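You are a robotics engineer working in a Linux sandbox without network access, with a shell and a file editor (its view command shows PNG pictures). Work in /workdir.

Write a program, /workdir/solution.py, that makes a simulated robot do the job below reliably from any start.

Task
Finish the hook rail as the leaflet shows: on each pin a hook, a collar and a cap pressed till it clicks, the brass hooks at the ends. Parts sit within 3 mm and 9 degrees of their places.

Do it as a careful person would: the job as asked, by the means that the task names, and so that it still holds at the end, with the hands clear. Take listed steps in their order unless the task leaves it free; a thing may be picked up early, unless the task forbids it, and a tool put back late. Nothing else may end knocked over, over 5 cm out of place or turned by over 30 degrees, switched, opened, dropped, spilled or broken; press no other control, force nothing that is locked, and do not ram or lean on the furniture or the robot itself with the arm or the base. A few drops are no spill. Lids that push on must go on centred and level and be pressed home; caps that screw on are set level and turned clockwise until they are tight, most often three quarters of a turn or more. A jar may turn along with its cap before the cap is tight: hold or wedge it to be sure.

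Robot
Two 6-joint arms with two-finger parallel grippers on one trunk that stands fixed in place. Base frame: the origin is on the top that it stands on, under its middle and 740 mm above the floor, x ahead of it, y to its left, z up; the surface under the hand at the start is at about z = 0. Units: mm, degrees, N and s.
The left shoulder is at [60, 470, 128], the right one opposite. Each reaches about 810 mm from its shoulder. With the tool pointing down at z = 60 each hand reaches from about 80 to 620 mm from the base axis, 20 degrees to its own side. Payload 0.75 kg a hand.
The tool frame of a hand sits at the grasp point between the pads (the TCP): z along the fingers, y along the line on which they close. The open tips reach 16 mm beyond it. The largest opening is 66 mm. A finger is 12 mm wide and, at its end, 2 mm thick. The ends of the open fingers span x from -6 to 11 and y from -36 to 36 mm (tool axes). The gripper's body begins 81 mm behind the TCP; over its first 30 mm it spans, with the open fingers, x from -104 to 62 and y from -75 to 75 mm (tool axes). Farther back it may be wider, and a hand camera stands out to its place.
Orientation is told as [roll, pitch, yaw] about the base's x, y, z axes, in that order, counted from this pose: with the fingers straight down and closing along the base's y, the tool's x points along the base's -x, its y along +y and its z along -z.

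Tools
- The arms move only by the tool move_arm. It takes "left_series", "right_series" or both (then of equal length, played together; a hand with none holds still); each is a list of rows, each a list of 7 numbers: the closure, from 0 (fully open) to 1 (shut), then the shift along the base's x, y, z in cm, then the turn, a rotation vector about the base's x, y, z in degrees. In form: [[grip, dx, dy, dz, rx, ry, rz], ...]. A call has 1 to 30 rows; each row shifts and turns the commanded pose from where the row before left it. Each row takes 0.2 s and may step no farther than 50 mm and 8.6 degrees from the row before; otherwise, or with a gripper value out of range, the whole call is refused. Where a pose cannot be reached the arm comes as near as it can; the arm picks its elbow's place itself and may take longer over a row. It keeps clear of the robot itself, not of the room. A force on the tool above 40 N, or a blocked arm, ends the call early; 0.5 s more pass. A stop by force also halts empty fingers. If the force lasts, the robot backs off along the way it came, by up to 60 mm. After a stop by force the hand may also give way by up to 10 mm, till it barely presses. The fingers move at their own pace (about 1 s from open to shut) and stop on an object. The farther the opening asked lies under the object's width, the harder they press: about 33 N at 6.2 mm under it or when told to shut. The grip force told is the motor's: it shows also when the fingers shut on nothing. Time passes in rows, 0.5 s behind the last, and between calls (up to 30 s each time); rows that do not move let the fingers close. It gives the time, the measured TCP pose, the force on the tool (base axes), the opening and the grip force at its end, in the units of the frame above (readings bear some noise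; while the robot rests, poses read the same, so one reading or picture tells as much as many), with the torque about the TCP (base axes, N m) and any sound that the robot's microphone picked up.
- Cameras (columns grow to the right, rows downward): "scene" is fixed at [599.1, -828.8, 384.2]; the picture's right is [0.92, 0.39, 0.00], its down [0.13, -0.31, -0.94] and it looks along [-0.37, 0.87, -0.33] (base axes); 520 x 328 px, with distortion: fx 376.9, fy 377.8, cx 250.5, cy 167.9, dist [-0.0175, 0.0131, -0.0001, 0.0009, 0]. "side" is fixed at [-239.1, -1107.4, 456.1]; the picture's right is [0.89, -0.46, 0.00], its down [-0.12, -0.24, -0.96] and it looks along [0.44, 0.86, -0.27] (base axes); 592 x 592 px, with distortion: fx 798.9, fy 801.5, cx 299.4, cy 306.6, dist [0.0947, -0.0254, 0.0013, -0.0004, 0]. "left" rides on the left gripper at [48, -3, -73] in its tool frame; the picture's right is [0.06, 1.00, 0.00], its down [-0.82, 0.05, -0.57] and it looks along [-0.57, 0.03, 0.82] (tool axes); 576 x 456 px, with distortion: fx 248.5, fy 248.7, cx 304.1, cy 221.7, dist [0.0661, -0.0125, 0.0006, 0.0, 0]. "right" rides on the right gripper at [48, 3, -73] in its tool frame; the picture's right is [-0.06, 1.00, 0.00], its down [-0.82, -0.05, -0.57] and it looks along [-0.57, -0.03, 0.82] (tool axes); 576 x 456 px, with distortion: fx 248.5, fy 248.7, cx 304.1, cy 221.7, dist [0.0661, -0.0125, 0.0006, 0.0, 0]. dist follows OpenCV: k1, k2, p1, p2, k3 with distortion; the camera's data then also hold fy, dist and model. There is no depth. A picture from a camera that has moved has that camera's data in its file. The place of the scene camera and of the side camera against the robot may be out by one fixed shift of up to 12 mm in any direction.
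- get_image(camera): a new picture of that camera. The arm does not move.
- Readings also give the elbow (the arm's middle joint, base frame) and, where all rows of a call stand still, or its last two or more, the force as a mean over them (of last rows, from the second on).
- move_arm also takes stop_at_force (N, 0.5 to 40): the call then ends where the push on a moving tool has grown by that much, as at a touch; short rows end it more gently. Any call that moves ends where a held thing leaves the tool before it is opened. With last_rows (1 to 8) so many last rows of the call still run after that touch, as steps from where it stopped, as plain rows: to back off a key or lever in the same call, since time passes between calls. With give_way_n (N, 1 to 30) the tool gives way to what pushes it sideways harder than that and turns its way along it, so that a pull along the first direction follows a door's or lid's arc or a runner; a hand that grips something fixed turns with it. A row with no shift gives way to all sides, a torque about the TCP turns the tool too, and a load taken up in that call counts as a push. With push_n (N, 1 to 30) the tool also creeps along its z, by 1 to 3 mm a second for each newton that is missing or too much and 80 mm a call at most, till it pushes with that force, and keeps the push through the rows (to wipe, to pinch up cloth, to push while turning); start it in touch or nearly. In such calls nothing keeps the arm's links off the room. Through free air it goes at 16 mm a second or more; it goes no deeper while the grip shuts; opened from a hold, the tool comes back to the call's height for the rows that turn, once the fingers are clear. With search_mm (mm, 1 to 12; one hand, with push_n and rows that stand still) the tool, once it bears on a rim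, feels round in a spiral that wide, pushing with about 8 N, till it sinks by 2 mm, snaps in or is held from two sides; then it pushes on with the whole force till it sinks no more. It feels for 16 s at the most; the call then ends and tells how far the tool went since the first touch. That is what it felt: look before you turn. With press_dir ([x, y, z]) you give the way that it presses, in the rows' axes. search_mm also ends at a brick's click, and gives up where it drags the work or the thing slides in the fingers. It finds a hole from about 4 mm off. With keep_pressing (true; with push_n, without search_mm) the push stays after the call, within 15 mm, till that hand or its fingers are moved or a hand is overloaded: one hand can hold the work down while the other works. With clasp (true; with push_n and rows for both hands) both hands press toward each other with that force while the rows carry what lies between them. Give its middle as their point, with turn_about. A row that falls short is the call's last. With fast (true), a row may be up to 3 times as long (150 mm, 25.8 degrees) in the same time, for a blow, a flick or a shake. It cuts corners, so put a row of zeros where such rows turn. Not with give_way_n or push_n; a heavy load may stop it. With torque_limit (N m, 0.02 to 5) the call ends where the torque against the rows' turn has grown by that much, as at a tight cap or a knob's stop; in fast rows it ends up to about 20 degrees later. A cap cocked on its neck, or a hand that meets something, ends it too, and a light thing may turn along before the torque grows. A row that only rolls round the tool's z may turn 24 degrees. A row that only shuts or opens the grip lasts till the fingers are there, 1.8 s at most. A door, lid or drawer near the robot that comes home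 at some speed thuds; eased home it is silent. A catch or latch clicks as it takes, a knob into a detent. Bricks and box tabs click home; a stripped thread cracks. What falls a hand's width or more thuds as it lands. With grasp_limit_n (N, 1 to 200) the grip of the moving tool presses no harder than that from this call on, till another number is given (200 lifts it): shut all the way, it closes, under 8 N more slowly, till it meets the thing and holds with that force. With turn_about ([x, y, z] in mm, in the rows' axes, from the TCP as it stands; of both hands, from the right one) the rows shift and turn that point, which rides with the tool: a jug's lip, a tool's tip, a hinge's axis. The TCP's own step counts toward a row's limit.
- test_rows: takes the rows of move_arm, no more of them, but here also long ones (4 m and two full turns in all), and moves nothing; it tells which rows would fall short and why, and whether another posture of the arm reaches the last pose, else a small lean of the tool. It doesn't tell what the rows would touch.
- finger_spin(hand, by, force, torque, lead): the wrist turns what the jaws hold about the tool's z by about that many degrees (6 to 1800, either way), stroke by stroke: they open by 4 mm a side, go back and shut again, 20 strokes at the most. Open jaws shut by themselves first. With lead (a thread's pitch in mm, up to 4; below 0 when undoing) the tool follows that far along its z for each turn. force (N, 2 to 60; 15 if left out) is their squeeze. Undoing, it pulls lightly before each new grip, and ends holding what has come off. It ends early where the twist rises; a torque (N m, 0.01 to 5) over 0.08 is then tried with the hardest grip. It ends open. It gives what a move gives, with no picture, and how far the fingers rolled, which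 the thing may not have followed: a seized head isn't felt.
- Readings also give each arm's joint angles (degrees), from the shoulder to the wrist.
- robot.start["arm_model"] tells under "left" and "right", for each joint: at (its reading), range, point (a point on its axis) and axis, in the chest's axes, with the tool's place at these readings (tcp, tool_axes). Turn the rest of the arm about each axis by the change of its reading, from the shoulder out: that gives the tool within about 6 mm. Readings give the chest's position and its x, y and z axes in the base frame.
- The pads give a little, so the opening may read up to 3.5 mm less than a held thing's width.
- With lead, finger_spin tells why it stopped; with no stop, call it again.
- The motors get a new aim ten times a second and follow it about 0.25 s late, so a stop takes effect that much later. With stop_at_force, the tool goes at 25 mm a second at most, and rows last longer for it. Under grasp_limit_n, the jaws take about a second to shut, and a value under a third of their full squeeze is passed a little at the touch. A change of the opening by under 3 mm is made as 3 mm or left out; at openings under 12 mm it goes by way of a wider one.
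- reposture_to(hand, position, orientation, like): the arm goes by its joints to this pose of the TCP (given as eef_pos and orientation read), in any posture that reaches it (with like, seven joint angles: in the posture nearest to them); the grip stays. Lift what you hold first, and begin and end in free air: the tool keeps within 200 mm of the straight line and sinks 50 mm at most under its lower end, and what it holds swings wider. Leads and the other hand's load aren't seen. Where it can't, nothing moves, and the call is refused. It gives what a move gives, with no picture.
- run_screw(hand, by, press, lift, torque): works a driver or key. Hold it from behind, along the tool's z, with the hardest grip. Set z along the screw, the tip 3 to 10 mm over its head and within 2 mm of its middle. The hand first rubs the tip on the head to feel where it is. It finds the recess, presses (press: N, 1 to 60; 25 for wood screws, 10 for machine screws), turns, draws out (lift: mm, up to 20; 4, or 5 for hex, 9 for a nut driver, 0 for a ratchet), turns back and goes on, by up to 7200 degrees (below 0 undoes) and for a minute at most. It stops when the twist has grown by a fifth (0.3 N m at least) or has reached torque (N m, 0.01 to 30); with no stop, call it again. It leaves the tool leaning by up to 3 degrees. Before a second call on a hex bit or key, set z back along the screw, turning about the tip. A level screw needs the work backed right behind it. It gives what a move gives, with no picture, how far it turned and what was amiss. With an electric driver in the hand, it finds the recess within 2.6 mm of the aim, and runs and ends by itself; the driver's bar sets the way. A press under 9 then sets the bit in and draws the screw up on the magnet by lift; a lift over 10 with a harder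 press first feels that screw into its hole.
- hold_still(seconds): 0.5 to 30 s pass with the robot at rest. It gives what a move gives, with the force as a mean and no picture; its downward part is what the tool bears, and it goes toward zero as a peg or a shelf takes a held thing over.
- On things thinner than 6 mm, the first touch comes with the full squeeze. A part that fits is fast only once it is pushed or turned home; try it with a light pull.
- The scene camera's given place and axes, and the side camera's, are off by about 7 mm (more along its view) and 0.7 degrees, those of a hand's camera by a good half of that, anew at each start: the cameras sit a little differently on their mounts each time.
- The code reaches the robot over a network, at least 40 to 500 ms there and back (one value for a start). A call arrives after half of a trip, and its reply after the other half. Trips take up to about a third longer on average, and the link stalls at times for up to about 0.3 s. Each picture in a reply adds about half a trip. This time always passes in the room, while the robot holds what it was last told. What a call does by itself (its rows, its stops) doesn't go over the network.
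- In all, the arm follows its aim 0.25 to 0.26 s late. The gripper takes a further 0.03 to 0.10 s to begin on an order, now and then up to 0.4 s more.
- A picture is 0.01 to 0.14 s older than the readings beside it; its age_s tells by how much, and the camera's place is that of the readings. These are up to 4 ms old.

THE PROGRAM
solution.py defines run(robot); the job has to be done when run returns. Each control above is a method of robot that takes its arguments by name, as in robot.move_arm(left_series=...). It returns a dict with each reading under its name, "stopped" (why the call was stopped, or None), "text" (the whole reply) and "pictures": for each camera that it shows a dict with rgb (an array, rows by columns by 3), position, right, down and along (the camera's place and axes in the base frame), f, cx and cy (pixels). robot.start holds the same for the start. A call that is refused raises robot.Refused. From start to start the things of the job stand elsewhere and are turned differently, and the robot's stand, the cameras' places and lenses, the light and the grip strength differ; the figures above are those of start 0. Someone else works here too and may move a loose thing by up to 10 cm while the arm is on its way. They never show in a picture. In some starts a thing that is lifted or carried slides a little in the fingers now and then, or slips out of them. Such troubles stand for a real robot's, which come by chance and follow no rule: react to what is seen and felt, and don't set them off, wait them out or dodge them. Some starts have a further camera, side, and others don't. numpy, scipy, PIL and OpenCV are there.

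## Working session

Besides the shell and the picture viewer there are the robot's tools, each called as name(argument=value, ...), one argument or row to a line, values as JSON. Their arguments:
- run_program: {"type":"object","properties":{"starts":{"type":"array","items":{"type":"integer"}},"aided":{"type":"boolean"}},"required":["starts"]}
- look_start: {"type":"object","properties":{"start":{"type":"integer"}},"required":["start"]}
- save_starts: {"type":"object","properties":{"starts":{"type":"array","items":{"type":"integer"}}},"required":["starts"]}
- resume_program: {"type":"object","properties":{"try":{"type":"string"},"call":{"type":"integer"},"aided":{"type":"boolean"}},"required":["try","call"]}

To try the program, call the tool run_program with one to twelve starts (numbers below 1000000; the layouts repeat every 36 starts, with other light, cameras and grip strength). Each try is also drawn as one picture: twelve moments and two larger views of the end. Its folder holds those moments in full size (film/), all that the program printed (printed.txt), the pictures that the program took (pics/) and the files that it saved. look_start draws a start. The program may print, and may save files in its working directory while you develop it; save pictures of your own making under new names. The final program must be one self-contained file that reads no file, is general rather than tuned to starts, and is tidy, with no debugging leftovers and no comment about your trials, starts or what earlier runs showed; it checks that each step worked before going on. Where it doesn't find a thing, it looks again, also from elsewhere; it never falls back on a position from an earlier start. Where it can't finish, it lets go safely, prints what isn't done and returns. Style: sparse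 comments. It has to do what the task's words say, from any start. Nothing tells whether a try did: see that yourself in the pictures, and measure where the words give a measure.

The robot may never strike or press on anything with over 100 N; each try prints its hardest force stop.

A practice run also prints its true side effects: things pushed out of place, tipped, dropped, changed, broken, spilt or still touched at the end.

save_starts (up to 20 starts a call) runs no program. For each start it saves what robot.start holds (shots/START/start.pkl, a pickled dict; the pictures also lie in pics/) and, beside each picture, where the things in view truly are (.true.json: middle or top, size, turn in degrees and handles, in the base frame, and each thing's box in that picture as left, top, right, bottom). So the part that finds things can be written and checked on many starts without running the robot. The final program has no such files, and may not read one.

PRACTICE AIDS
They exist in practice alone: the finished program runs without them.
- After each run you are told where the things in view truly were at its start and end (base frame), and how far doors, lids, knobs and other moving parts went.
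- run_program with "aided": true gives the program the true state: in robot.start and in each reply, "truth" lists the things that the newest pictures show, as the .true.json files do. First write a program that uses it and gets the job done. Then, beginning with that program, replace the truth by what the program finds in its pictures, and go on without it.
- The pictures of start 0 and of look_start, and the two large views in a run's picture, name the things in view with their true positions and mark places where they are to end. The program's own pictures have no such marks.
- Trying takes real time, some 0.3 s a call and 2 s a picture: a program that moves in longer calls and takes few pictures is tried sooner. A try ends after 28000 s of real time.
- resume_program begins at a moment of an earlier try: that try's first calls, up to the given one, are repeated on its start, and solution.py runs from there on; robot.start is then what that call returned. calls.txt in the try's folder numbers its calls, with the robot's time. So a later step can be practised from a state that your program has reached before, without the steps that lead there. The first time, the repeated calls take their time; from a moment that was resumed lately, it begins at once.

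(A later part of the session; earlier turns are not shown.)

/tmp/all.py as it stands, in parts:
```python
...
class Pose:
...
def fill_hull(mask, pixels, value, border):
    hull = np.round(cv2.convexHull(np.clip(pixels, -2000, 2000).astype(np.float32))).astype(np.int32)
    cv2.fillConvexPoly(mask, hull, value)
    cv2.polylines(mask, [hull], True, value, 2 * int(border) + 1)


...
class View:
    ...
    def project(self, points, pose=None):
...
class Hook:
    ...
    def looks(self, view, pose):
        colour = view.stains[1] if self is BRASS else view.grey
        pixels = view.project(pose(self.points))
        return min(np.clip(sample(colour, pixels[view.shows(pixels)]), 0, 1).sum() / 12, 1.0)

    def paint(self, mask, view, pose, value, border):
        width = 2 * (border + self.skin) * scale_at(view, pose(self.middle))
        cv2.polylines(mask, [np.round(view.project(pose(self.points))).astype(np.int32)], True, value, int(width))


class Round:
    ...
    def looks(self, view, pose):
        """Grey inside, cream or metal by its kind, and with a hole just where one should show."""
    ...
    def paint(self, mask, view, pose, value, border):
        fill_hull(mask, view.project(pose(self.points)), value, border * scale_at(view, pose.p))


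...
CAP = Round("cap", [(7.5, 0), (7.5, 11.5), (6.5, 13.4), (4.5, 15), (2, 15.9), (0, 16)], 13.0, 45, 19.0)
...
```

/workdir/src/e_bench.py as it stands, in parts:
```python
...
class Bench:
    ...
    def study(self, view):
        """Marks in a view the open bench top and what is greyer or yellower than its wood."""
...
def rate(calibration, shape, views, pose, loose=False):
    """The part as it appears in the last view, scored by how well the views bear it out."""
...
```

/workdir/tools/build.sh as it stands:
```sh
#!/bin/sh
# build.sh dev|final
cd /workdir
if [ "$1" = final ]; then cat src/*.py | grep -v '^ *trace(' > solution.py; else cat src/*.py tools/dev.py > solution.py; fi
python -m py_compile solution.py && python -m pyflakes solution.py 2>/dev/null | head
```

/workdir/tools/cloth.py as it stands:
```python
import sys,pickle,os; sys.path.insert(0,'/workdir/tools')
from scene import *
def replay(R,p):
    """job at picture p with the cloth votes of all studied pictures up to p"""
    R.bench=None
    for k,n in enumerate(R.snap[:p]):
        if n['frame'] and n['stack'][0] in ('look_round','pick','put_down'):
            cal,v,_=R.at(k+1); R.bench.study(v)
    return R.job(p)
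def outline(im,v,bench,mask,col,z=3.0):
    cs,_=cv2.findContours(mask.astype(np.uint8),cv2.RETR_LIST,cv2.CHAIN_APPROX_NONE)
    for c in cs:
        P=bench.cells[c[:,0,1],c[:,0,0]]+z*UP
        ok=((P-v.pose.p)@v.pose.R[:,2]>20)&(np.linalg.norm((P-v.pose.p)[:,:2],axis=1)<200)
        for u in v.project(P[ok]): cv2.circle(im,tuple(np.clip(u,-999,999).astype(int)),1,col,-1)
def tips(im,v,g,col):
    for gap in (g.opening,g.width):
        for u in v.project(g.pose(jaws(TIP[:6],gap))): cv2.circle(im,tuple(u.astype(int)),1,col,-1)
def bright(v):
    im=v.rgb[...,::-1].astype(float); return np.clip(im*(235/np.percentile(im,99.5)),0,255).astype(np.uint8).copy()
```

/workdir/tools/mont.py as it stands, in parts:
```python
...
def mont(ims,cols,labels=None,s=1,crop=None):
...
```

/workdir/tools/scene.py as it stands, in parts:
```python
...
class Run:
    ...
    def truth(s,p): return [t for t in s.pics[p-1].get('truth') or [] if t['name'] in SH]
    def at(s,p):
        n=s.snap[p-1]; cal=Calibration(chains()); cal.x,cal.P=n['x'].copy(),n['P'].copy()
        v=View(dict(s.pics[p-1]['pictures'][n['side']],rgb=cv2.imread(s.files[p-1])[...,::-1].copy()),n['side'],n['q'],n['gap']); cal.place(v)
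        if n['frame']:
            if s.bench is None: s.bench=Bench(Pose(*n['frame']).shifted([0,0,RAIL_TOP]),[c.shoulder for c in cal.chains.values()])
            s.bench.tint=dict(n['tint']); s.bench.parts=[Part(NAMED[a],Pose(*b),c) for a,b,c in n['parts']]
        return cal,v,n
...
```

run_program(
  starts=[45,81,117,66,210,54],
  aided=true,
)

```text
start 45: the program ran to its end; ended at 454 s after 129 calls; force stops 0; side effects: none; picture: runs/029_start45/film.png
truly, at the start (base frame, mm): tall brass hook middle [309.0, 460.0, 47.0], turned -90.0 degrees; metal collar middle [495.0, -175.0, 23.0], turned -163.0 degrees; short steel hook middle [499.0, 476.0, 38.0], turned -106.0 degrees; metal collar middle [483.0, -215.0, 23.0], turned -74.0 degrees; short steel hook middle [395.0, 434.0, 38.0], turned 54.0 degrees; metal collar middle [521.0, -339.0, 7.0], turned -87.0 degrees; short steel hook middle [452.0, 340.0, 38.0], turned 167.0 degrees; metal collar middle [401.0, -206.0, 23.0], turned -87.0 degrees; tall brass hook middle [309.0, 390.0, 47.0], turned -90.0 degrees; metal collar middle [450.0, -321.0, 23.0], turned -35.0 degrees; cream dome cap middle [384.0, -149.0, 26.0], turned -135.0 degrees; cream dome cap middle [334.0, -237.0, 26.0], turned -52.0 degrees; cream dome cap middle [335.0, -363.0, 8.0], turned -35.0 degrees; cream dome cap middle [279.0, -214.0, 26.0], turned -179.0 degrees; cream dome cap middle [280.0, -387.0, 8.0], turned 179.0 degrees; pinned red rail middle [365.0, 110.0, 36.0], turned -90.0 degrees
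truly, at the end (base frame, mm): tall brass hook middle [309.0, 460.0, 47.0], turned -90.0 degrees; metal collar middle [495.0, -175.0, 23.0], turned -163.0 degrees; short steel hook middle [499.0, 476.0, 38.0], turned -106.0 degrees; metal collar middle [483.0, -215.0, 23.0], turned -74.0 degrees; short steel hook middle [395.0, 434.0, 38.0], turned 54.0 degrees; metal collar middle [521.0, -339.0, 7.0], turned -87.0 degrees; short steel hook middle [452.0, 340.0, 38.0], turned 167.0 degrees; metal collar middle [401.0, -206.0, 23.0], turned -87.0 degrees; tall brass hook middle [309.0, 390.0, 47.0], turned -90.0 degrees; metal collar middle [450.0, -321.0, 23.0], turned -35.0 degrees; cream dome cap middle [254.0, 61.0, 26.0], turned -107.0 degrees; cream dome cap middle [334.0, -237.0, 26.0], turned -52.0 degrees; cream dome cap middle [258.0, -6.0, 25.0], turned -160.0 degrees; cream dome cap middle [279.0, -214.0, 26.0], turned -179.0 degrees; cream dome cap middle [269.0, -365.0, 8.0], turned 174.0 degrees; green cloth middle [340.0, -505.0, 18.0], its own corners [[441.0, -593.0, 1.0], [352.0, -452.0, 4.0], [359.0, -329.0, 23.0], [209.0, -610.0, 1.0]], 34% lying open
caps by the cloth: 2
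Setback it had to be drawn away from the cloth first
Setback it had to be drawn away from the cloth first
Not done: brass hook on pin 5

start 81: the program ran to its end; ended at 459 s after 154 calls; force stops 0; side effects: none; picture: runs/029_start81/film.png
truly, at the start (base frame, mm): tall brass hook middle [309.0, 460.0, 47.0], turned -90.0 degrees; metal collar middle [495.0, -175.0, 23.0], turned -163.0 degrees; short steel hook middle [499.0, 475.0, 38.0], turned -106.0 degrees; metal collar middle [483.0, -215.0, 23.0], turned -74.0 degrees; short steel hook middle [395.0, 433.0, 38.0], turned 54.0 degrees; short steel hook middle [452.0, 340.0, 38.0], turned 166.0 degrees; metal collar middle [401.0, -206.0, 23.0], turned -87.0 degrees; tall brass hook middle [309.0, 390.0, 47.0], turned -90.0 degrees; metal collar middle [450.0, -321.0, 23.0], turned -35.0 degrees; cream dome cap middle [384.0, -149.0, 26.0], turned -135.0 degrees; cream dome cap middle [334.0, -237.0, 26.0], turned -52.0 degrees; cream dome cap middle [335.0, -363.0, 8.0], turned -35.0 degrees; cream dome cap middle [279.0, -214.0, 26.0], turned -179.0 degrees; cream dome cap middle [280.0, -387.0, 8.0], turned 179.0 degrees; pinned red rail middle [365.0, 110.0, 36.0], turned -90.0 degrees; rail work board middle [355.0, 110.0, 15.0], turned -90.0 degrees
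truly, at the end (base frame, mm): tall brass hook middle [309.0, 460.0, 47.0], turned -90.0 degrees; metal collar middle [495.0, -175.0, 23.0], turned -163.0 degrees; short steel hook middle [499.0, 475.0, 38.0], turned -106.0 degrees; metal collar middle [483.0, -215.0, 23.0], turned -74.0 degrees; short steel hook middle [395.0, 433.0, 38.0], turned 54.0 degrees; metal collar middle [521.0, -339.0, 7.0], turned -87.0 degrees; short steel hook middle [452.0, 340.0, 38.0], turned 166.0 degrees; metal collar middle [401.0, -206.0, 23.0], turned -87.0 degrees; tall brass hook middle [309.0, 390.0, 47.0], turned -90.0 degrees; metal collar middle [450.0, -321.0, 23.0], turned -35.0 degrees; cream dome cap middle [254.0, -115.0, 26.0], turned -113.0 degrees; cream dome cap middle [334.0, -237.0, 26.0], turned -52.0 degrees; cream dome cap middle [251.0, -36.0, 25.0], turned -147.0 degrees; cream dome cap middle [279.0, -214.0, 26.0], turned -179.0 degrees; cream dome cap middle [255.0, 36.0, 26.0], turned -165.0 degrees; green cloth middle [340.0, -506.0, 18.0], its own corners [[440.0, -593.0, 1.0], [351.0, -453.0, 3.0], [364.0, -328.0, 23.0], [209.0, -611.0, 1.0]], 35% lying open
caps by the cloth: 3
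Setback it had to be drawn away from the cloth first
Setback it had to be drawn away from the cloth first
Setback it had to be drawn away from the cloth first
Setback there is no room to set the part down
Setback there is no room to set the part down
Setback there is no room to set the part down
Setback there is no room to set the part down
Setback there is no room to set the part down
Setback there is no room to set the part down
Setback there is no room to set the part down
Not done: brass hook on pin 5

start 117: the program ran to its end; ended at 690 s after 171 calls; force stops 0; side effects: none; picture: runs/029_start117/film.png
truly, at the start (base frame, mm): tall brass hook middle [309.0, 460.0, 47.0], turned -90.0 degrees; metal collar middle [495.0, -175.0, 23.0], turned -163.0 degrees; short steel hook middle [499.0, 475.0, 38.0], turned -106.0 degrees; metal collar middle [483.0, -215.0, 23.0], turned -74.0 degrees; short steel hook middle [395.0, 433.0, 38.0], turned 54.0 degrees; metal collar middle [521.0, -339.0, 7.0], turned -87.0 degrees; short steel hook middle [452.0, 340.0, 38.0], turned 166.0 degrees; metal collar middle [401.0, -206.0, 23.0], turned -87.0 degrees; tall brass hook middle [309.0, 390.0, 47.0], turned -90.0 degrees; metal collar middle [450.0, -321.0, 23.0], turned -35.0 degrees; cream dome cap middle [384.0, -149.0, 26.0], turned -135.0 degrees; cream dome cap middle [334.0, -237.0, 26.0], turned -52.0 degrees; cream dome cap middle [335.0, -363.0, 8.0], turned -35.0 degrees; cream dome cap middle [279.0, -214.0, 26.0], turned -179.0 degrees; cream dome cap middle [280.0, -387.0, 8.0], turned 179.0 degrees; pinned red rail middle [365.0, 110.0, 36.0], turned -90.0 degrees
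truly, at the end (base frame, mm): tall brass hook middle [309.0, 460.0, 47.0], turned -90.0 degrees; metal collar middle [495.0, -175.0, 23.0], turned -163.0 degrees; short steel hook middle [499.0, 475.0, 38.0], turned -106.0 degrees; metal collar middle [483.0, -215.0, 23.0], turned -74.0 degrees; short steel hook middle [395.0, 433.0, 38.0], turned 54.0 degrees; metal collar middle [521.0, -339.0, 7.0], turned -87.0 degrees; short steel hook middle [452.0, 340.0, 38.0], turned 166.0 degrees; metal collar middle [401.0, -206.0, 23.0], turned -87.0 degrees; tall brass hook middle [309.0, 390.0, 47.0], turned -90.0 degrees; metal collar middle [450.0, -321.0, 23.0], turned -35.0 degrees; cream dome cap middle [255.0, 37.0, 26.0], turned -109.0 degrees; cream dome cap middle [334.0, -237.0, 26.0], turned -52.0 degrees; cream dome cap middle [253.0, -36.0, 25.0], turned -145.0 degrees; cream dome cap middle [279.0, -214.0, 26.0], turned -179.0 degrees; cream dome cap middle [242.0, -359.0, 8.0], turned -178.0 degrees; green cloth middle [337.0, -504.0, 18.0], its own corners [[440.0, -593.0, 1.0], [352.0, -452.0, 3.0], [315.0, -320.0, 29.0], [209.0, -610.0, 1.0]], 35% lying open
caps by the cloth: 2
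Setback it had to be drawn away from the cloth first
Setback it had to be drawn away from the cloth first
Setback it had to be drawn away from the cloth first
Setback it had to be drawn away from the cloth first
Setback the part is not where it was
Not done: brass hook on pin 5

start 66: the program ran to its end; ended at 250 s after 76 calls; force stops 0; side effects: none; picture: runs/029_start66/film.png
truly, at the start (base frame, mm): tall brass hook middle [309.0, 410.0, 47.0], turned -90.0 degrees; metal collar middle [496.0, -202.0, 23.0], turned -90.0 degrees; short steel hook middle [361.0, 545.0, 6.0], turned 107.0 degrees; metal collar middle [510.0, -248.0, 23.0], turned -77.0 degrees; short steel hook middle [408.0, 367.0, 38.0], turned 70.0 degrees; metal collar middle [475.0, -354.0, 23.0], turned 19.0 degrees; short steel hook middle [534.0, 291.0, 20.0], turned -154.0 degrees; metal collar middle [388.0, -243.0, 23.0], turned 138.0 degrees; tall brass hook middle [309.0, 340.0, 47.0], turned -90.0 degrees; metal collar middle [432.0, -346.0, 23.0], turned 160.0 degrees; cream dome cap middle [342.0, -179.0, 26.0], turned -61.0 degrees; cream dome cap middle [371.0, -281.0, 26.0], turned -161.0 degrees; cream dome cap middle [329.0, -423.0, 7.0], turned 134.0 degrees; cream dome cap middle [278.0, -194.0, 26.0], turned -43.0 degrees; cream dome cap middle [298.0, -292.0, 26.0], turned 77.0 degrees; pinned red rail middle [365.0, 60.0, 36.0], turned -90.0 degrees
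truly, at the end (base frame, mm): tall brass hook middle [309.0, 410.0, 47.0], turned -90.0 degrees; metal collar middle [496.0, -202.0, 23.0], turned -90.0 degrees; short steel hook middle [361.0, 545.0, 6.0], turned 107.0 degrees; metal collar middle [510.0, -248.0, 23.0], turned -77.0 degrees; short steel hook middle [408.0, 367.0, 38.0], turned 70.0 degrees; metal collar middle [475.0, -354.0, 23.0], turned 19.0 degrees; short steel hook middle [534.0, 291.0, 20.0], turned -154.0 degrees; metal collar middle [388.0, -243.0, 23.0], turned 138.0 degrees; tall brass hook middle [309.0, 340.0, 47.0], turned -90.0 degrees; metal collar middle [432.0, -346.0, 23.0], turned 160.0 degrees; cream dome cap middle [342.0, -179.0, 26.0], turned -61.0 degrees; cream dome cap middle [371.0, -281.0, 26.0], turned -161.0 degrees; cream dome cap middle [248.0, 8.0, 26.0], turned 97.0 degrees; cream dome cap middle [278.0, -194.0, 26.0], turned -43.0 degrees; cream dome cap middle [298.0, -292.0, 26.0], turned 77.0 degrees; green cloth middle [343.0, -562.0, 19.0], its own corners [[441.0, -643.0, 1.0], [351.0, -503.0, 4.0], [388.0, -463.0, 7.0], [211.0, -664.0, 1.0]], 31% lying open
caps by the cloth: 1
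Setback it had to be drawn away from the cloth first
Not done: brass hook on pin 5

start 210: the program ran to its end; ended at 258 s after 75 calls; force stops 0; side effects: none; picture: runs/029_start210/film.png
truly, at the start (base frame, mm): tall brass hook middle [309.0, 410.0, 47.0], turned -90.0 degrees; metal collar middle [496.0, -202.0, 23.0], turned -90.0 degrees; short steel hook middle [361.0, 545.0, 6.0], turned 107.0 degrees; metal collar middle [510.0, -248.0, 23.0], turned -77.0 degrees; short steel hook middle [408.0, 366.0, 38.0], turned 70.0 degrees; metal collar middle [475.0, -354.0, 23.0], turned 19.0 degrees; short steel hook middle [534.0, 291.0, 20.0], turned -154.0 degrees; metal collar middle [388.0, -243.0, 23.0], turned 138.0 degrees; tall brass hook middle [309.0, 340.0, 47.0], turned -90.0 degrees; metal collar middle [432.0, -346.0, 23.0], turned 160.0 degrees; cream dome cap middle [342.0, -179.0, 26.0], turned -61.0 degrees; cream dome cap middle [371.0, -281.0, 26.0], turned -161.0 degrees; cream dome cap middle [328.0, -423.0, 7.0], turned 134.0 degrees; cream dome cap middle [278.0, -194.0, 26.0], turned -43.0 degrees; cream dome cap middle [298.0, -292.0, 26.0], turned 77.0 degrees; pinned red rail middle [365.0, 60.0, 36.0], turned -90.0 degrees
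truly, at the end (base frame, mm): tall brass hook middle [309.0, 410.0, 47.0], turned -90.0 degrees; metal collar middle [496.0, -202.0, 23.0], turned -90.0 degrees; short steel hook middle [361.0, 545.0, 6.0], turned 107.0 degrees; metal collar middle [510.0, -248.0, 23.0], turned -77.0 degrees; short steel hook middle [408.0, 366.0, 38.0], turned 70.0 degrees; metal collar middle [475.0, -354.0, 23.0], turned 19.0 degrees; short steel hook middle [534.0, 291.0, 20.0], turned -154.0 degrees; metal collar middle [388.0, -243.0, 23.0], turned 138.0 degrees; tall brass hook middle [309.0, 340.0, 47.0], turned -90.0 degrees; metal collar middle [432.0, -346.0, 23.0], turned 160.0 degrees; cream dome cap middle [342.0, -179.0, 26.0], turned -61.0 degrees; cream dome cap middle [371.0, -281.0, 26.0], turned -161.0 degrees; cream dome cap middle [252.0, 10.0, 26.0], turned 42.0 degrees; cream dome cap middle [278.0, -194.0, 26.0], turned -43.0 degrees; cream dome cap middle [298.0, -292.0, 26.0], turned 77.0 degrees; green cloth middle [342.0, -562.0, 19.0], its own corners [[440.0, -643.0, 1.0], [351.0, -503.0, 4.0], [388.0, -463.0, 7.0], [210.0, -664.0, 1.0]], 31% lying open
caps by the cloth: 1
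Setback it had to be drawn away from the cloth first
Not done: brass hook on pin 5

start 54: the program ran to its end; ended at 239 s after 75 calls; force stops 0; side effects: none; picture: runs/029_start54/film.png
truly, at the start (base frame, mm): tall brass hook middle [309.0, 410.0, 47.0], turned -90.0 degrees; metal collar middle [500.0, -235.0, 23.0], turned 88.0 degrees; short steel hook middle [437.0, 537.0, 6.0], turned 139.0 degrees; metal collar middle [503.0, -293.0, 23.0], turned -10.0 degrees; short steel hook middle [486.0, 390.0, 38.0], turned 43.0 degrees; metal collar middle [526.0, -374.0, 7.0], turned 96.0 degrees; short steel hook middle [541.0, 315.0, 20.0], turned -91.0 degrees; metal collar middle [420.0, -207.0, 23.0], turned -123.0 degrees; tall brass hook middle [309.0, 340.0, 47.0], turned -90.0 degrees; metal collar middle [410.0, -362.0, 23.0], turned 19.0 degrees; cream dome cap middle [330.0, -215.0, 26.0], turned 75.0 degrees; cream dome cap middle [336.0, -301.0, 26.0], turned 15.0 degrees; cream dome cap middle [361.0, -428.0, 7.0], turned 14.0 degrees; cream dome cap middle [296.0, -185.0, 26.0], turned 54.0 degrees; cream dome cap middle [299.0, -361.0, 26.0], turned -93.0 degrees; pinned red rail middle [365.0, 60.0, 36.0], turned -90.0 degrees
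truly, at the end (base frame, mm): tall brass hook middle [309.0, 410.0, 47.0], turned -90.0 degrees; metal collar middle [500.0, -235.0, 23.0], turned 88.0 degrees; short steel hook middle [437.0, 537.0, 6.0], turned 139.0 degrees; metal collar middle [503.0, -293.0, 23.0], turned -10.0 degrees; short steel hook middle [486.0, 390.0, 38.0], turned 43.0 degrees; metal collar middle [526.0, -374.0, 7.0], turned 96.0 degrees; short steel hook middle [541.0, 315.0, 20.0], turned -91.0 degrees; metal collar middle [420.0, -207.0, 23.0], turned -123.0 degrees; tall brass hook middle [309.0, 340.0, 47.0], turned -90.0 degrees; metal collar middle [410.0, -362.0, 23.0], turned 19.0 degrees; cream dome cap middle [330.0, -215.0, 26.0], turned 75.0 degrees; cream dome cap middle [336.0, -301.0, 26.0], turned 15.0 degrees; cream dome cap middle [257.0, 5.0, 26.0], turned 22.0 degrees; cream dome cap middle [296.0, -185.0, 26.0], turned 54.0 degrees; cream dome cap middle [299.0, -361.0, 26.0], turned -93.0 degrees; green cloth middle [342.0, -562.0, 19.0], its own corners [[441.0, -643.0, 1.0], [351.0, -503.0, 4.0], [386.0, -465.0, 8.0], [211.0, -664.0, 1.0]], 31% lying open
caps by the cloth: 1
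Setback it had to be drawn away from the cloth first
Not done: brass hook on pin 5
```

```bash
cd /workdir; tools/build.sh final; for s in 45 81 117; do echo == $s; grep -E "inspect|grasp|aside|TROUBLE|weigh|put" runs/029_start$s/trace.txt | cut -c1-125; done; for s in 66 210 54; do grep -E "aside" runs/029_start$s/trace.txt | cut -c1-125; done
```

```text
== 45
99 c39 p18 inspect right 1 <cap 0.86 337,-363,9 t157 |3,-1,2 t159>
109 c41 p19 inspect right 2 <cap 0.84 337,-364,9 t157 |3,-1,2 t159>
109 c41 p19 grasp False <w15 o31 pt[6.0 0.0 12.0] lean25 c0.2>
152 c48 p20 aside 6.40 [-20.0 0.0 0.0] 6.39 0.79
158 c51 p20 put [0.45 0.19 -0.07] <cap 1.00 317,-363,9 t157 |-17,-1,2 t159>
163 c54 p20 TROUBLE it had to be drawn away from the cloth first
168 c57 p21 inspect right 1 <cap 0.87 317,-364,9 t157 |2,-1,2 t159>
175 c59 p22 inspect right 2 <cap 0.80 317,-364,9 t157 |2,-2,2 t159>
175 c59 p22 grasp False <w15 o31 pt[6.0 0.0 13.5] lean35 c0.4>
217 c66 p23 aside 14.84 [-10.0 5.0 0.0] 7.99 1.67
233 c70 p24 weigh 0.69 0.94 [-0.22 0.08 -0.02 0.12 0.57 -0.40]
250 c75 p24 put [0.84 2.4 5.4] <cap 1.00 257,-13,31 t94>
260 c80 p25 inspect right 1 <cap 0.59 282,-386,8 t0 |2,0,0 t0>
267 c82 p26 inspect right 2 <cap 0.46 281,-387,8 t0 |2,0,1 t0>
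267 c82 p26 grasp True <w15 o36 pt[3.2 0.0 13.0] lean0 c1.6>
300 c89 p27 aside -7.37 [-10.0 20.0 0.0] 23.18 0.04
306 c92 p27 put [-0.84 0.41 0.52] <cap 1.00 271,-366,10 t0 |-8,20,2 t0>
311 c95 p27 TROUBLE it had to be drawn away from the cloth first
317 c98 p28 inspect right 1 <colla 0.38 268,-363,7 t90 |WRONG 0,2,0 t0>
326 c100 p29 inspect right 2 <cap 0.30 270,-365,8 t0 |1,-1,1 t0>
341 c102 p30 inspect right 3 <cap 0.23 270,-365,9 t0 |1,-1,1 t0>
399 c112 p35 inspect right 1 <cap 0.82 386,-149,26 t0 |3,-1,0 t0>
399 c112 p35 grasp False <w15 o31 pt[0.50 0.0 13.5] lean0 c0.0>
426 c119 p36 aside 205.93 [5.0 20.0 0.0] 21.18 -0.23
436 c122 p37 weigh 0.86 1.11 [0.12 0.03 -0.08 0.24 0.53 -0.07]
443 c125 p37 put [0.32 1.2 3.0] <cap 1.00 258,59,29 t0>
== 81
108 c39 p18 inspect right 1 <cap 0.86 337,-363,9 t157 |2,-1,1 t159>
119 c41 p19 inspect right 2 <cap 0.83 337,-363,9 t158 |2,-1,1 t159>
119 c41 p19 grasp False <w15 o31 pt[6.0 0.0 12.0] lean25 c0.2>
156 c48 p20 aside 6.00 [-10.0 5.0 0.0] 6.39 1.06
162 c51 p20 put [-0.47 0.50 -0.01] <cap 1.00 326,-358,9 t157 |-9,5,2 t159>
167 c54 p20 TROUBLE it had to be drawn away from the cloth first
173 c57 p21 inspect right 1 <cap 0.90 324,-358,9 t157 |1,0,1 t159>
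182 c59 p22 inspect right 2 <cap 0.87 325,-358,9 t157 |1,-1,1 t159>
182 c59 p22 grasp False <w15 o31 pt[6.0 0.0 15.0] lean11 c0.2>
219 c65 p23 aside 17.49 [-5.0 5.0 0.0] 6.96 0.23
241 c70 p24 weigh 0.87 1.12 [0.10 0.06 -0.15 -0.00 -0.71 0.06]
247 c73 p24 put [0.17 0.01 2.1] <cap 1.00 256,-39,29 t106>
257 c78 p25 inspect right 1 <cap 0.49 281,-386,8 t0 |1,1,0 t0>
267 c80 p26 inspect right 2 <cap 0.45 281,-386,8 t0 |1,1,0 t0>
267 c80 p26 grasp True <w15 o27 pt[3.2 0.0 13.0] lean0 c1.7>
296 c88 p27 aside -6.84 [-10.0 20.0 0.0] 23.58 -0.28
303 c91 p27 put [-0.02 0.79 0.27] <cap 1.00 271,-366,8 t0 |-9,21,1 t0>
308 c94 p27 TROUBLE it had to be drawn away from the cloth first
313 c97 p28 inspect right 1 <cap 0.74 268,-364,8 t0 |2,-1,0 t0>
313 c97 p28 grasp True <w15 o27 pt[3.2 0.0 13.0] lean0 c3.9>
329 c104 p29 aside 2.80 [-20.0 5.0 0.0] 12.79 0.18
335 c107 p29 put [-0.42 -0.21 0.07] <cap 1.00 247,-359,9 t0 |-19,4,1 t0>
340 c110 p29 TROUBLE it had to be drawn away from the cloth first
346 c113 p30 inspect right 1 <cap 0.76 245,-356,8 t0 |1,0,0 t0>
346 c113 p30 grasp True <w15 o36 pt[3.2 0.0 13.0] lean0 c0.7>
364 c121 p31 aside 15.18 [-20.0 -5.0 0.0] 10.02 0.32
370 c123 p32 weigh 0.81 1.06 [0.03 -0.03 -0.02 -0.09 -0.09 -0.05]
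378 c126 p32 put [0.41 0.74 2.2] <cap 1.00 257,34,28 t0>
387 c131 p33 inspect right 1 <cap 0.94 385,-150,26 t0 |2,-1,0 t0>
387 c131 p33 grasp False <w15 o31 pt[3.2 0.0 15.0] lean0 c0.1>
414 c139 p34 aside 194.80 [5.0 15.0 0.0] 17.17 -0.23
414 c139 p34 TROUBLE there is no room to set the part down
418 c140 p34 TROUBLE there is no room to set the part down
420 c141 p34 TROUBLE there is no room to set the part down
423 c142 p34 TROUBLE there is no room to set the part down
426 c143 p34 TROUBLE there is no room to set the part down
429 c144 p34 TROUBLE there is no room to set the part down
432 c145 p34 TROUBLE there is no room to set the part down
442 c148 p35 weigh 0.82 1.07 [0.58 -0.10 -0.01 0.05 0.50 0.06]
449 c150 p35 put [-0.62 -0.30 0.74] <cap 1.00 256,-116,26 t0>
== 117
114 c39 p18 inspect right 1 <cap 0.86 337,-363,9 t157 |2,-1,1 t159>
126 c41 p19 inspect right 2 <cap 0.86 336,-363,9 t158 |2,-1,2 t159>
126 c41 p19 grasp False <w15 o31 pt[6.0 0.0 12.0] lean25 c0.2>
172 c47 p20 aside 8.64 [-20.0 0.0 0.0] 6.00 0.50
179 c50 p20 put [0.53 0.24 0.51] <cap 1.00 317,-363,9 t158 |-18,0,2 t159>
185 c53 p20 TROUBLE it had to be drawn away from the cloth first
192 c56 p21 inspect right 1 <cap 0.90 316,-363,9 t157 |2,0,1 t159>
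201 c58 p22 inspect right 2 <cap 0.87 316,-363,9 t158 |2,-1,2 t159>
201 c58 p22 grasp False <w15 o31 pt[6.0 0.0 12.0] lean25 c0.2>
241 c64 p23 aside 12.50 [-5.0 5.0 0.0] 7.19 0.22
247 c67 p23 put [0.50 1.2 0.37] <cap 1.00 311,-357,10 t158 |-3,5,3 t159>
253 c70 p23 TROUBLE it had to be drawn away from the cloth first
260 c73 p24 inspect right 1 <cap 0.91 311,-356,9 t157 |2,-1,1 t159>
267 c75 p25 inspect right 2 <cap 0.85 311,-357,9 t158 |2,-1,1 t159>
267 c75 p25 grasp False <w15 o31 pt[6.0 0.0 15.0] lean18 c0.3>
314 c81 p26 aside 28.79 [0.0 5.0 0.0] 6.00 0.80
338 c86 p27 weigh 0.94 1.19 [0.01 0.02 -0.28 0.01 -1.1 -0.07]
346 c89 p27 put [0.63 1.2 1.6] <cap 1.00 257,-39,28 t102>
358 c94 p28 inspect right 1 <cap 0.58 281,-386,8 t0 |2,1,0 t0>
367 c96 p29 inspect right 2 <cap 0.46 281,-386,9 t0 |1,0,1 t0>
367 c96 p29 grasp True <w15 o36 pt[3.2 0.0 13.0] lean0 c1.3>
397 c104 p30 aside -10.79 [-15.0 20.0 0.0] 24.79 0.06
405 c107 p30 put [1.1 0.47 0.72] <cap 1.00 267,-366,9 t0 |-13,21,2 t0>
411 c110 p30 TROUBLE it had to be drawn away from the cloth first
416 c113 p31 inspect right 1 <colla 0.31 264,-361,7 t89 |WRONG 0,2,0 t0>
425 c115 p32 inspect right 2 <colla 0.33 264,-362,8 t89 |WRONG 0,1,0 t0>
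446 c117 p33 inspect right 3 <cap 0.38 265,-364,8 t0 |1,-1,1 t0>
446 c117 p33 grasp True <w15 o27 pt[3.2 0.0 13.0] lean0 c6.1>
481 c123 p34 aside -6.39 [-20.0 5.0 0.0] 15.72 1.74
488 c126 p34 put [-0.53 -0.92 0.62] <cap 1.00 244,-360,8 t0 |-19,3,1 t0>
495 c129 p34 TROUBLE it had to be drawn away from the cloth first
501 c132 p35 inspect right 1 <cap 0.61 243,-359,8 t0 |1,-1,0 t0>
512 c135 p36 inspect right 2 <cap 0.38 242,-359,9 t0 |1,0,1 t0>
533 c137 p37 inspect right 3 <cap 0.33 242,-359,9 t0 |1,-1,1 t0>
604 c147 p42 inspect right 1 <cap 0.97 386,-150,26 t0 |2,-1,0 t0>
604 c147 p42 grasp False <w15 o31 pt[0.50 0.0 13.5] lean5 c0.1>
622 c149 p43 TROUBLE the part is not where it was
646 c156 p46 inspect right 1 <cap 0.92 455,-202,26 t0 |1,-1,0 t0>
646 c156 p46 grasp True <w15 o36 pt[3.2 0.0 13.0] lean0 c0.0>
664 c162 p47 aside 187.74 [5.0 20.0 0.0] 17.19 -0.03
669 c164 p48 weigh 0.86 1.11 [0.53 0.01 0.20 -0.10 -0.08 0.06]
678 c167 p48 put [-0.07 1.4 3.5] <cap 1.00 257,34,29 t0>
154 c48 p20 aside -2.00 [15.0 5.0 0.0] 13.59 1.83
208 c65 p23 aside 4.00 [-20.0 -20.0 0.0] -21.18 inf
159 c47 p20 aside -2.00 [15.0 5.0 0.0] 15.18 1.69
218 c64 p23 aside 5.60 [-20.0 -20.0 0.0] -20.31 inf
152 c47 p20 aside -12.00 [0.0 15.0 0.0] 18.00 2.40
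205 c65 p23 aside 12.79 [-20.0 -20.0 0.0] -18.39 inf
```

```bash
cd /workdir; tools/build.sh dev; cat > /tmp/t4.py <<'E'
import sys; sys.path.insert(0,'/workdir/tools')
from cloth import *
ims,labs=[],[]
for s,ps in ((45,(25,26,28,29,30)),(117,(35,36,37))):
    R=Run(f'029_start{s}')
    for p in ps:
        cal,v,n=R.at(p); R.bench.study(v)
        t=min((t for t in R.truth(p) if 'cap' in t['name']),key=lambda t:np.linalg.norm(np.array(t['centre'])-[270,-375,8]))
        pose=Pose(np.array(t['centre'])-[ -1.5,0.5,8]); part=rate(cal,CAP,[v],pose); pose=part.pose
        inner, outer = np.zeros((2, *v.light.shape), np.uint8); CAP.paint(inner,v,pose,1,1.5); CAP.paint(outer,v,pose,1,12.0)
        st=np.maximum(v.stains[0],1.7*v.grey*v.free); sc=np.clip(st-0.7,0,1)
        ex=sc[(inner>0)&(v.hidden==0)].sum()/(sc[outer>v.hidden].sum()+3)
        ins=np.zeros(v.light.shape,np.uint8); px=v.project(pose(CAP.points)); fill_hull(ins,0.8*px+0.2*px.mean(0),1,0); ins=ins>v.hidden
        print(s,p,'score %.2f share %.2f explained %.2f looks %.2f grey %.2f bluish %.3f yellow %.3f'%(part.score,part.shares[0],ex,CAP.looks(v,pose),v.grey[ins].mean(),np.percentile(v.bluish[ins],80),np.median(v.yellow[ins])-R.bench.tint[v.side][1]))
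        u=v.project(part.middle); M=np.array([[2,0,95-2*u[0]],[0,2,95-2*u[1]]])
        dbg=np.dstack([v.grey*255,sc*255,(1-v.free)*120]).astype(np.uint8)
        ims.append(np.vstack([cv2.warpAffine(x,M,(190,190)) for x in (bright(v),dbg)])); labs.append(f'{s} p{p}')
cv2.imwrite('/tmp/m.png',mont(ims,8,labs,s=0.8))
E
OMP_NUM_THREADS=1 python /tmp/t4.py; tools/build.sh final
```

```text
45 25 score 0.58 share 0.78 explained 0.77 looks 0.85 grey 1.00 bluish 0.108 yellow -0.055
45 26 score 0.33 share 0.67 explained 0.66 looks 0.62 grey 0.86 bluish 0.109 yellow -0.050
45 28 score 0.40 share 0.55 explained 0.99 looks 0.74 grey 0.65 bluish 0.137 yellow -0.027
45 29 score 0.19 share 0.43 explained 0.95 looks 0.47 grey 0.41 bluish 0.230 yellow 0.017
45 30 score 0.12 share 0.41 explained 0.94 looks 0.31 grey 0.27 bluish 0.231 yellow 0.046
117 35 score 0.61 share 0.68 explained 0.82 looks 1.00 grey 0.97 bluish 0.098 yellow -0.057
117 36 score 0.17 share 0.62 explained 0.79 looks 0.32 grey 0.32 bluish 0.228 yellow 0.018
117 37 score 0.26 share 0.50 explained 0.92 looks 0.54 grey 0.47 bluish 0.227 yellow -0.015
```

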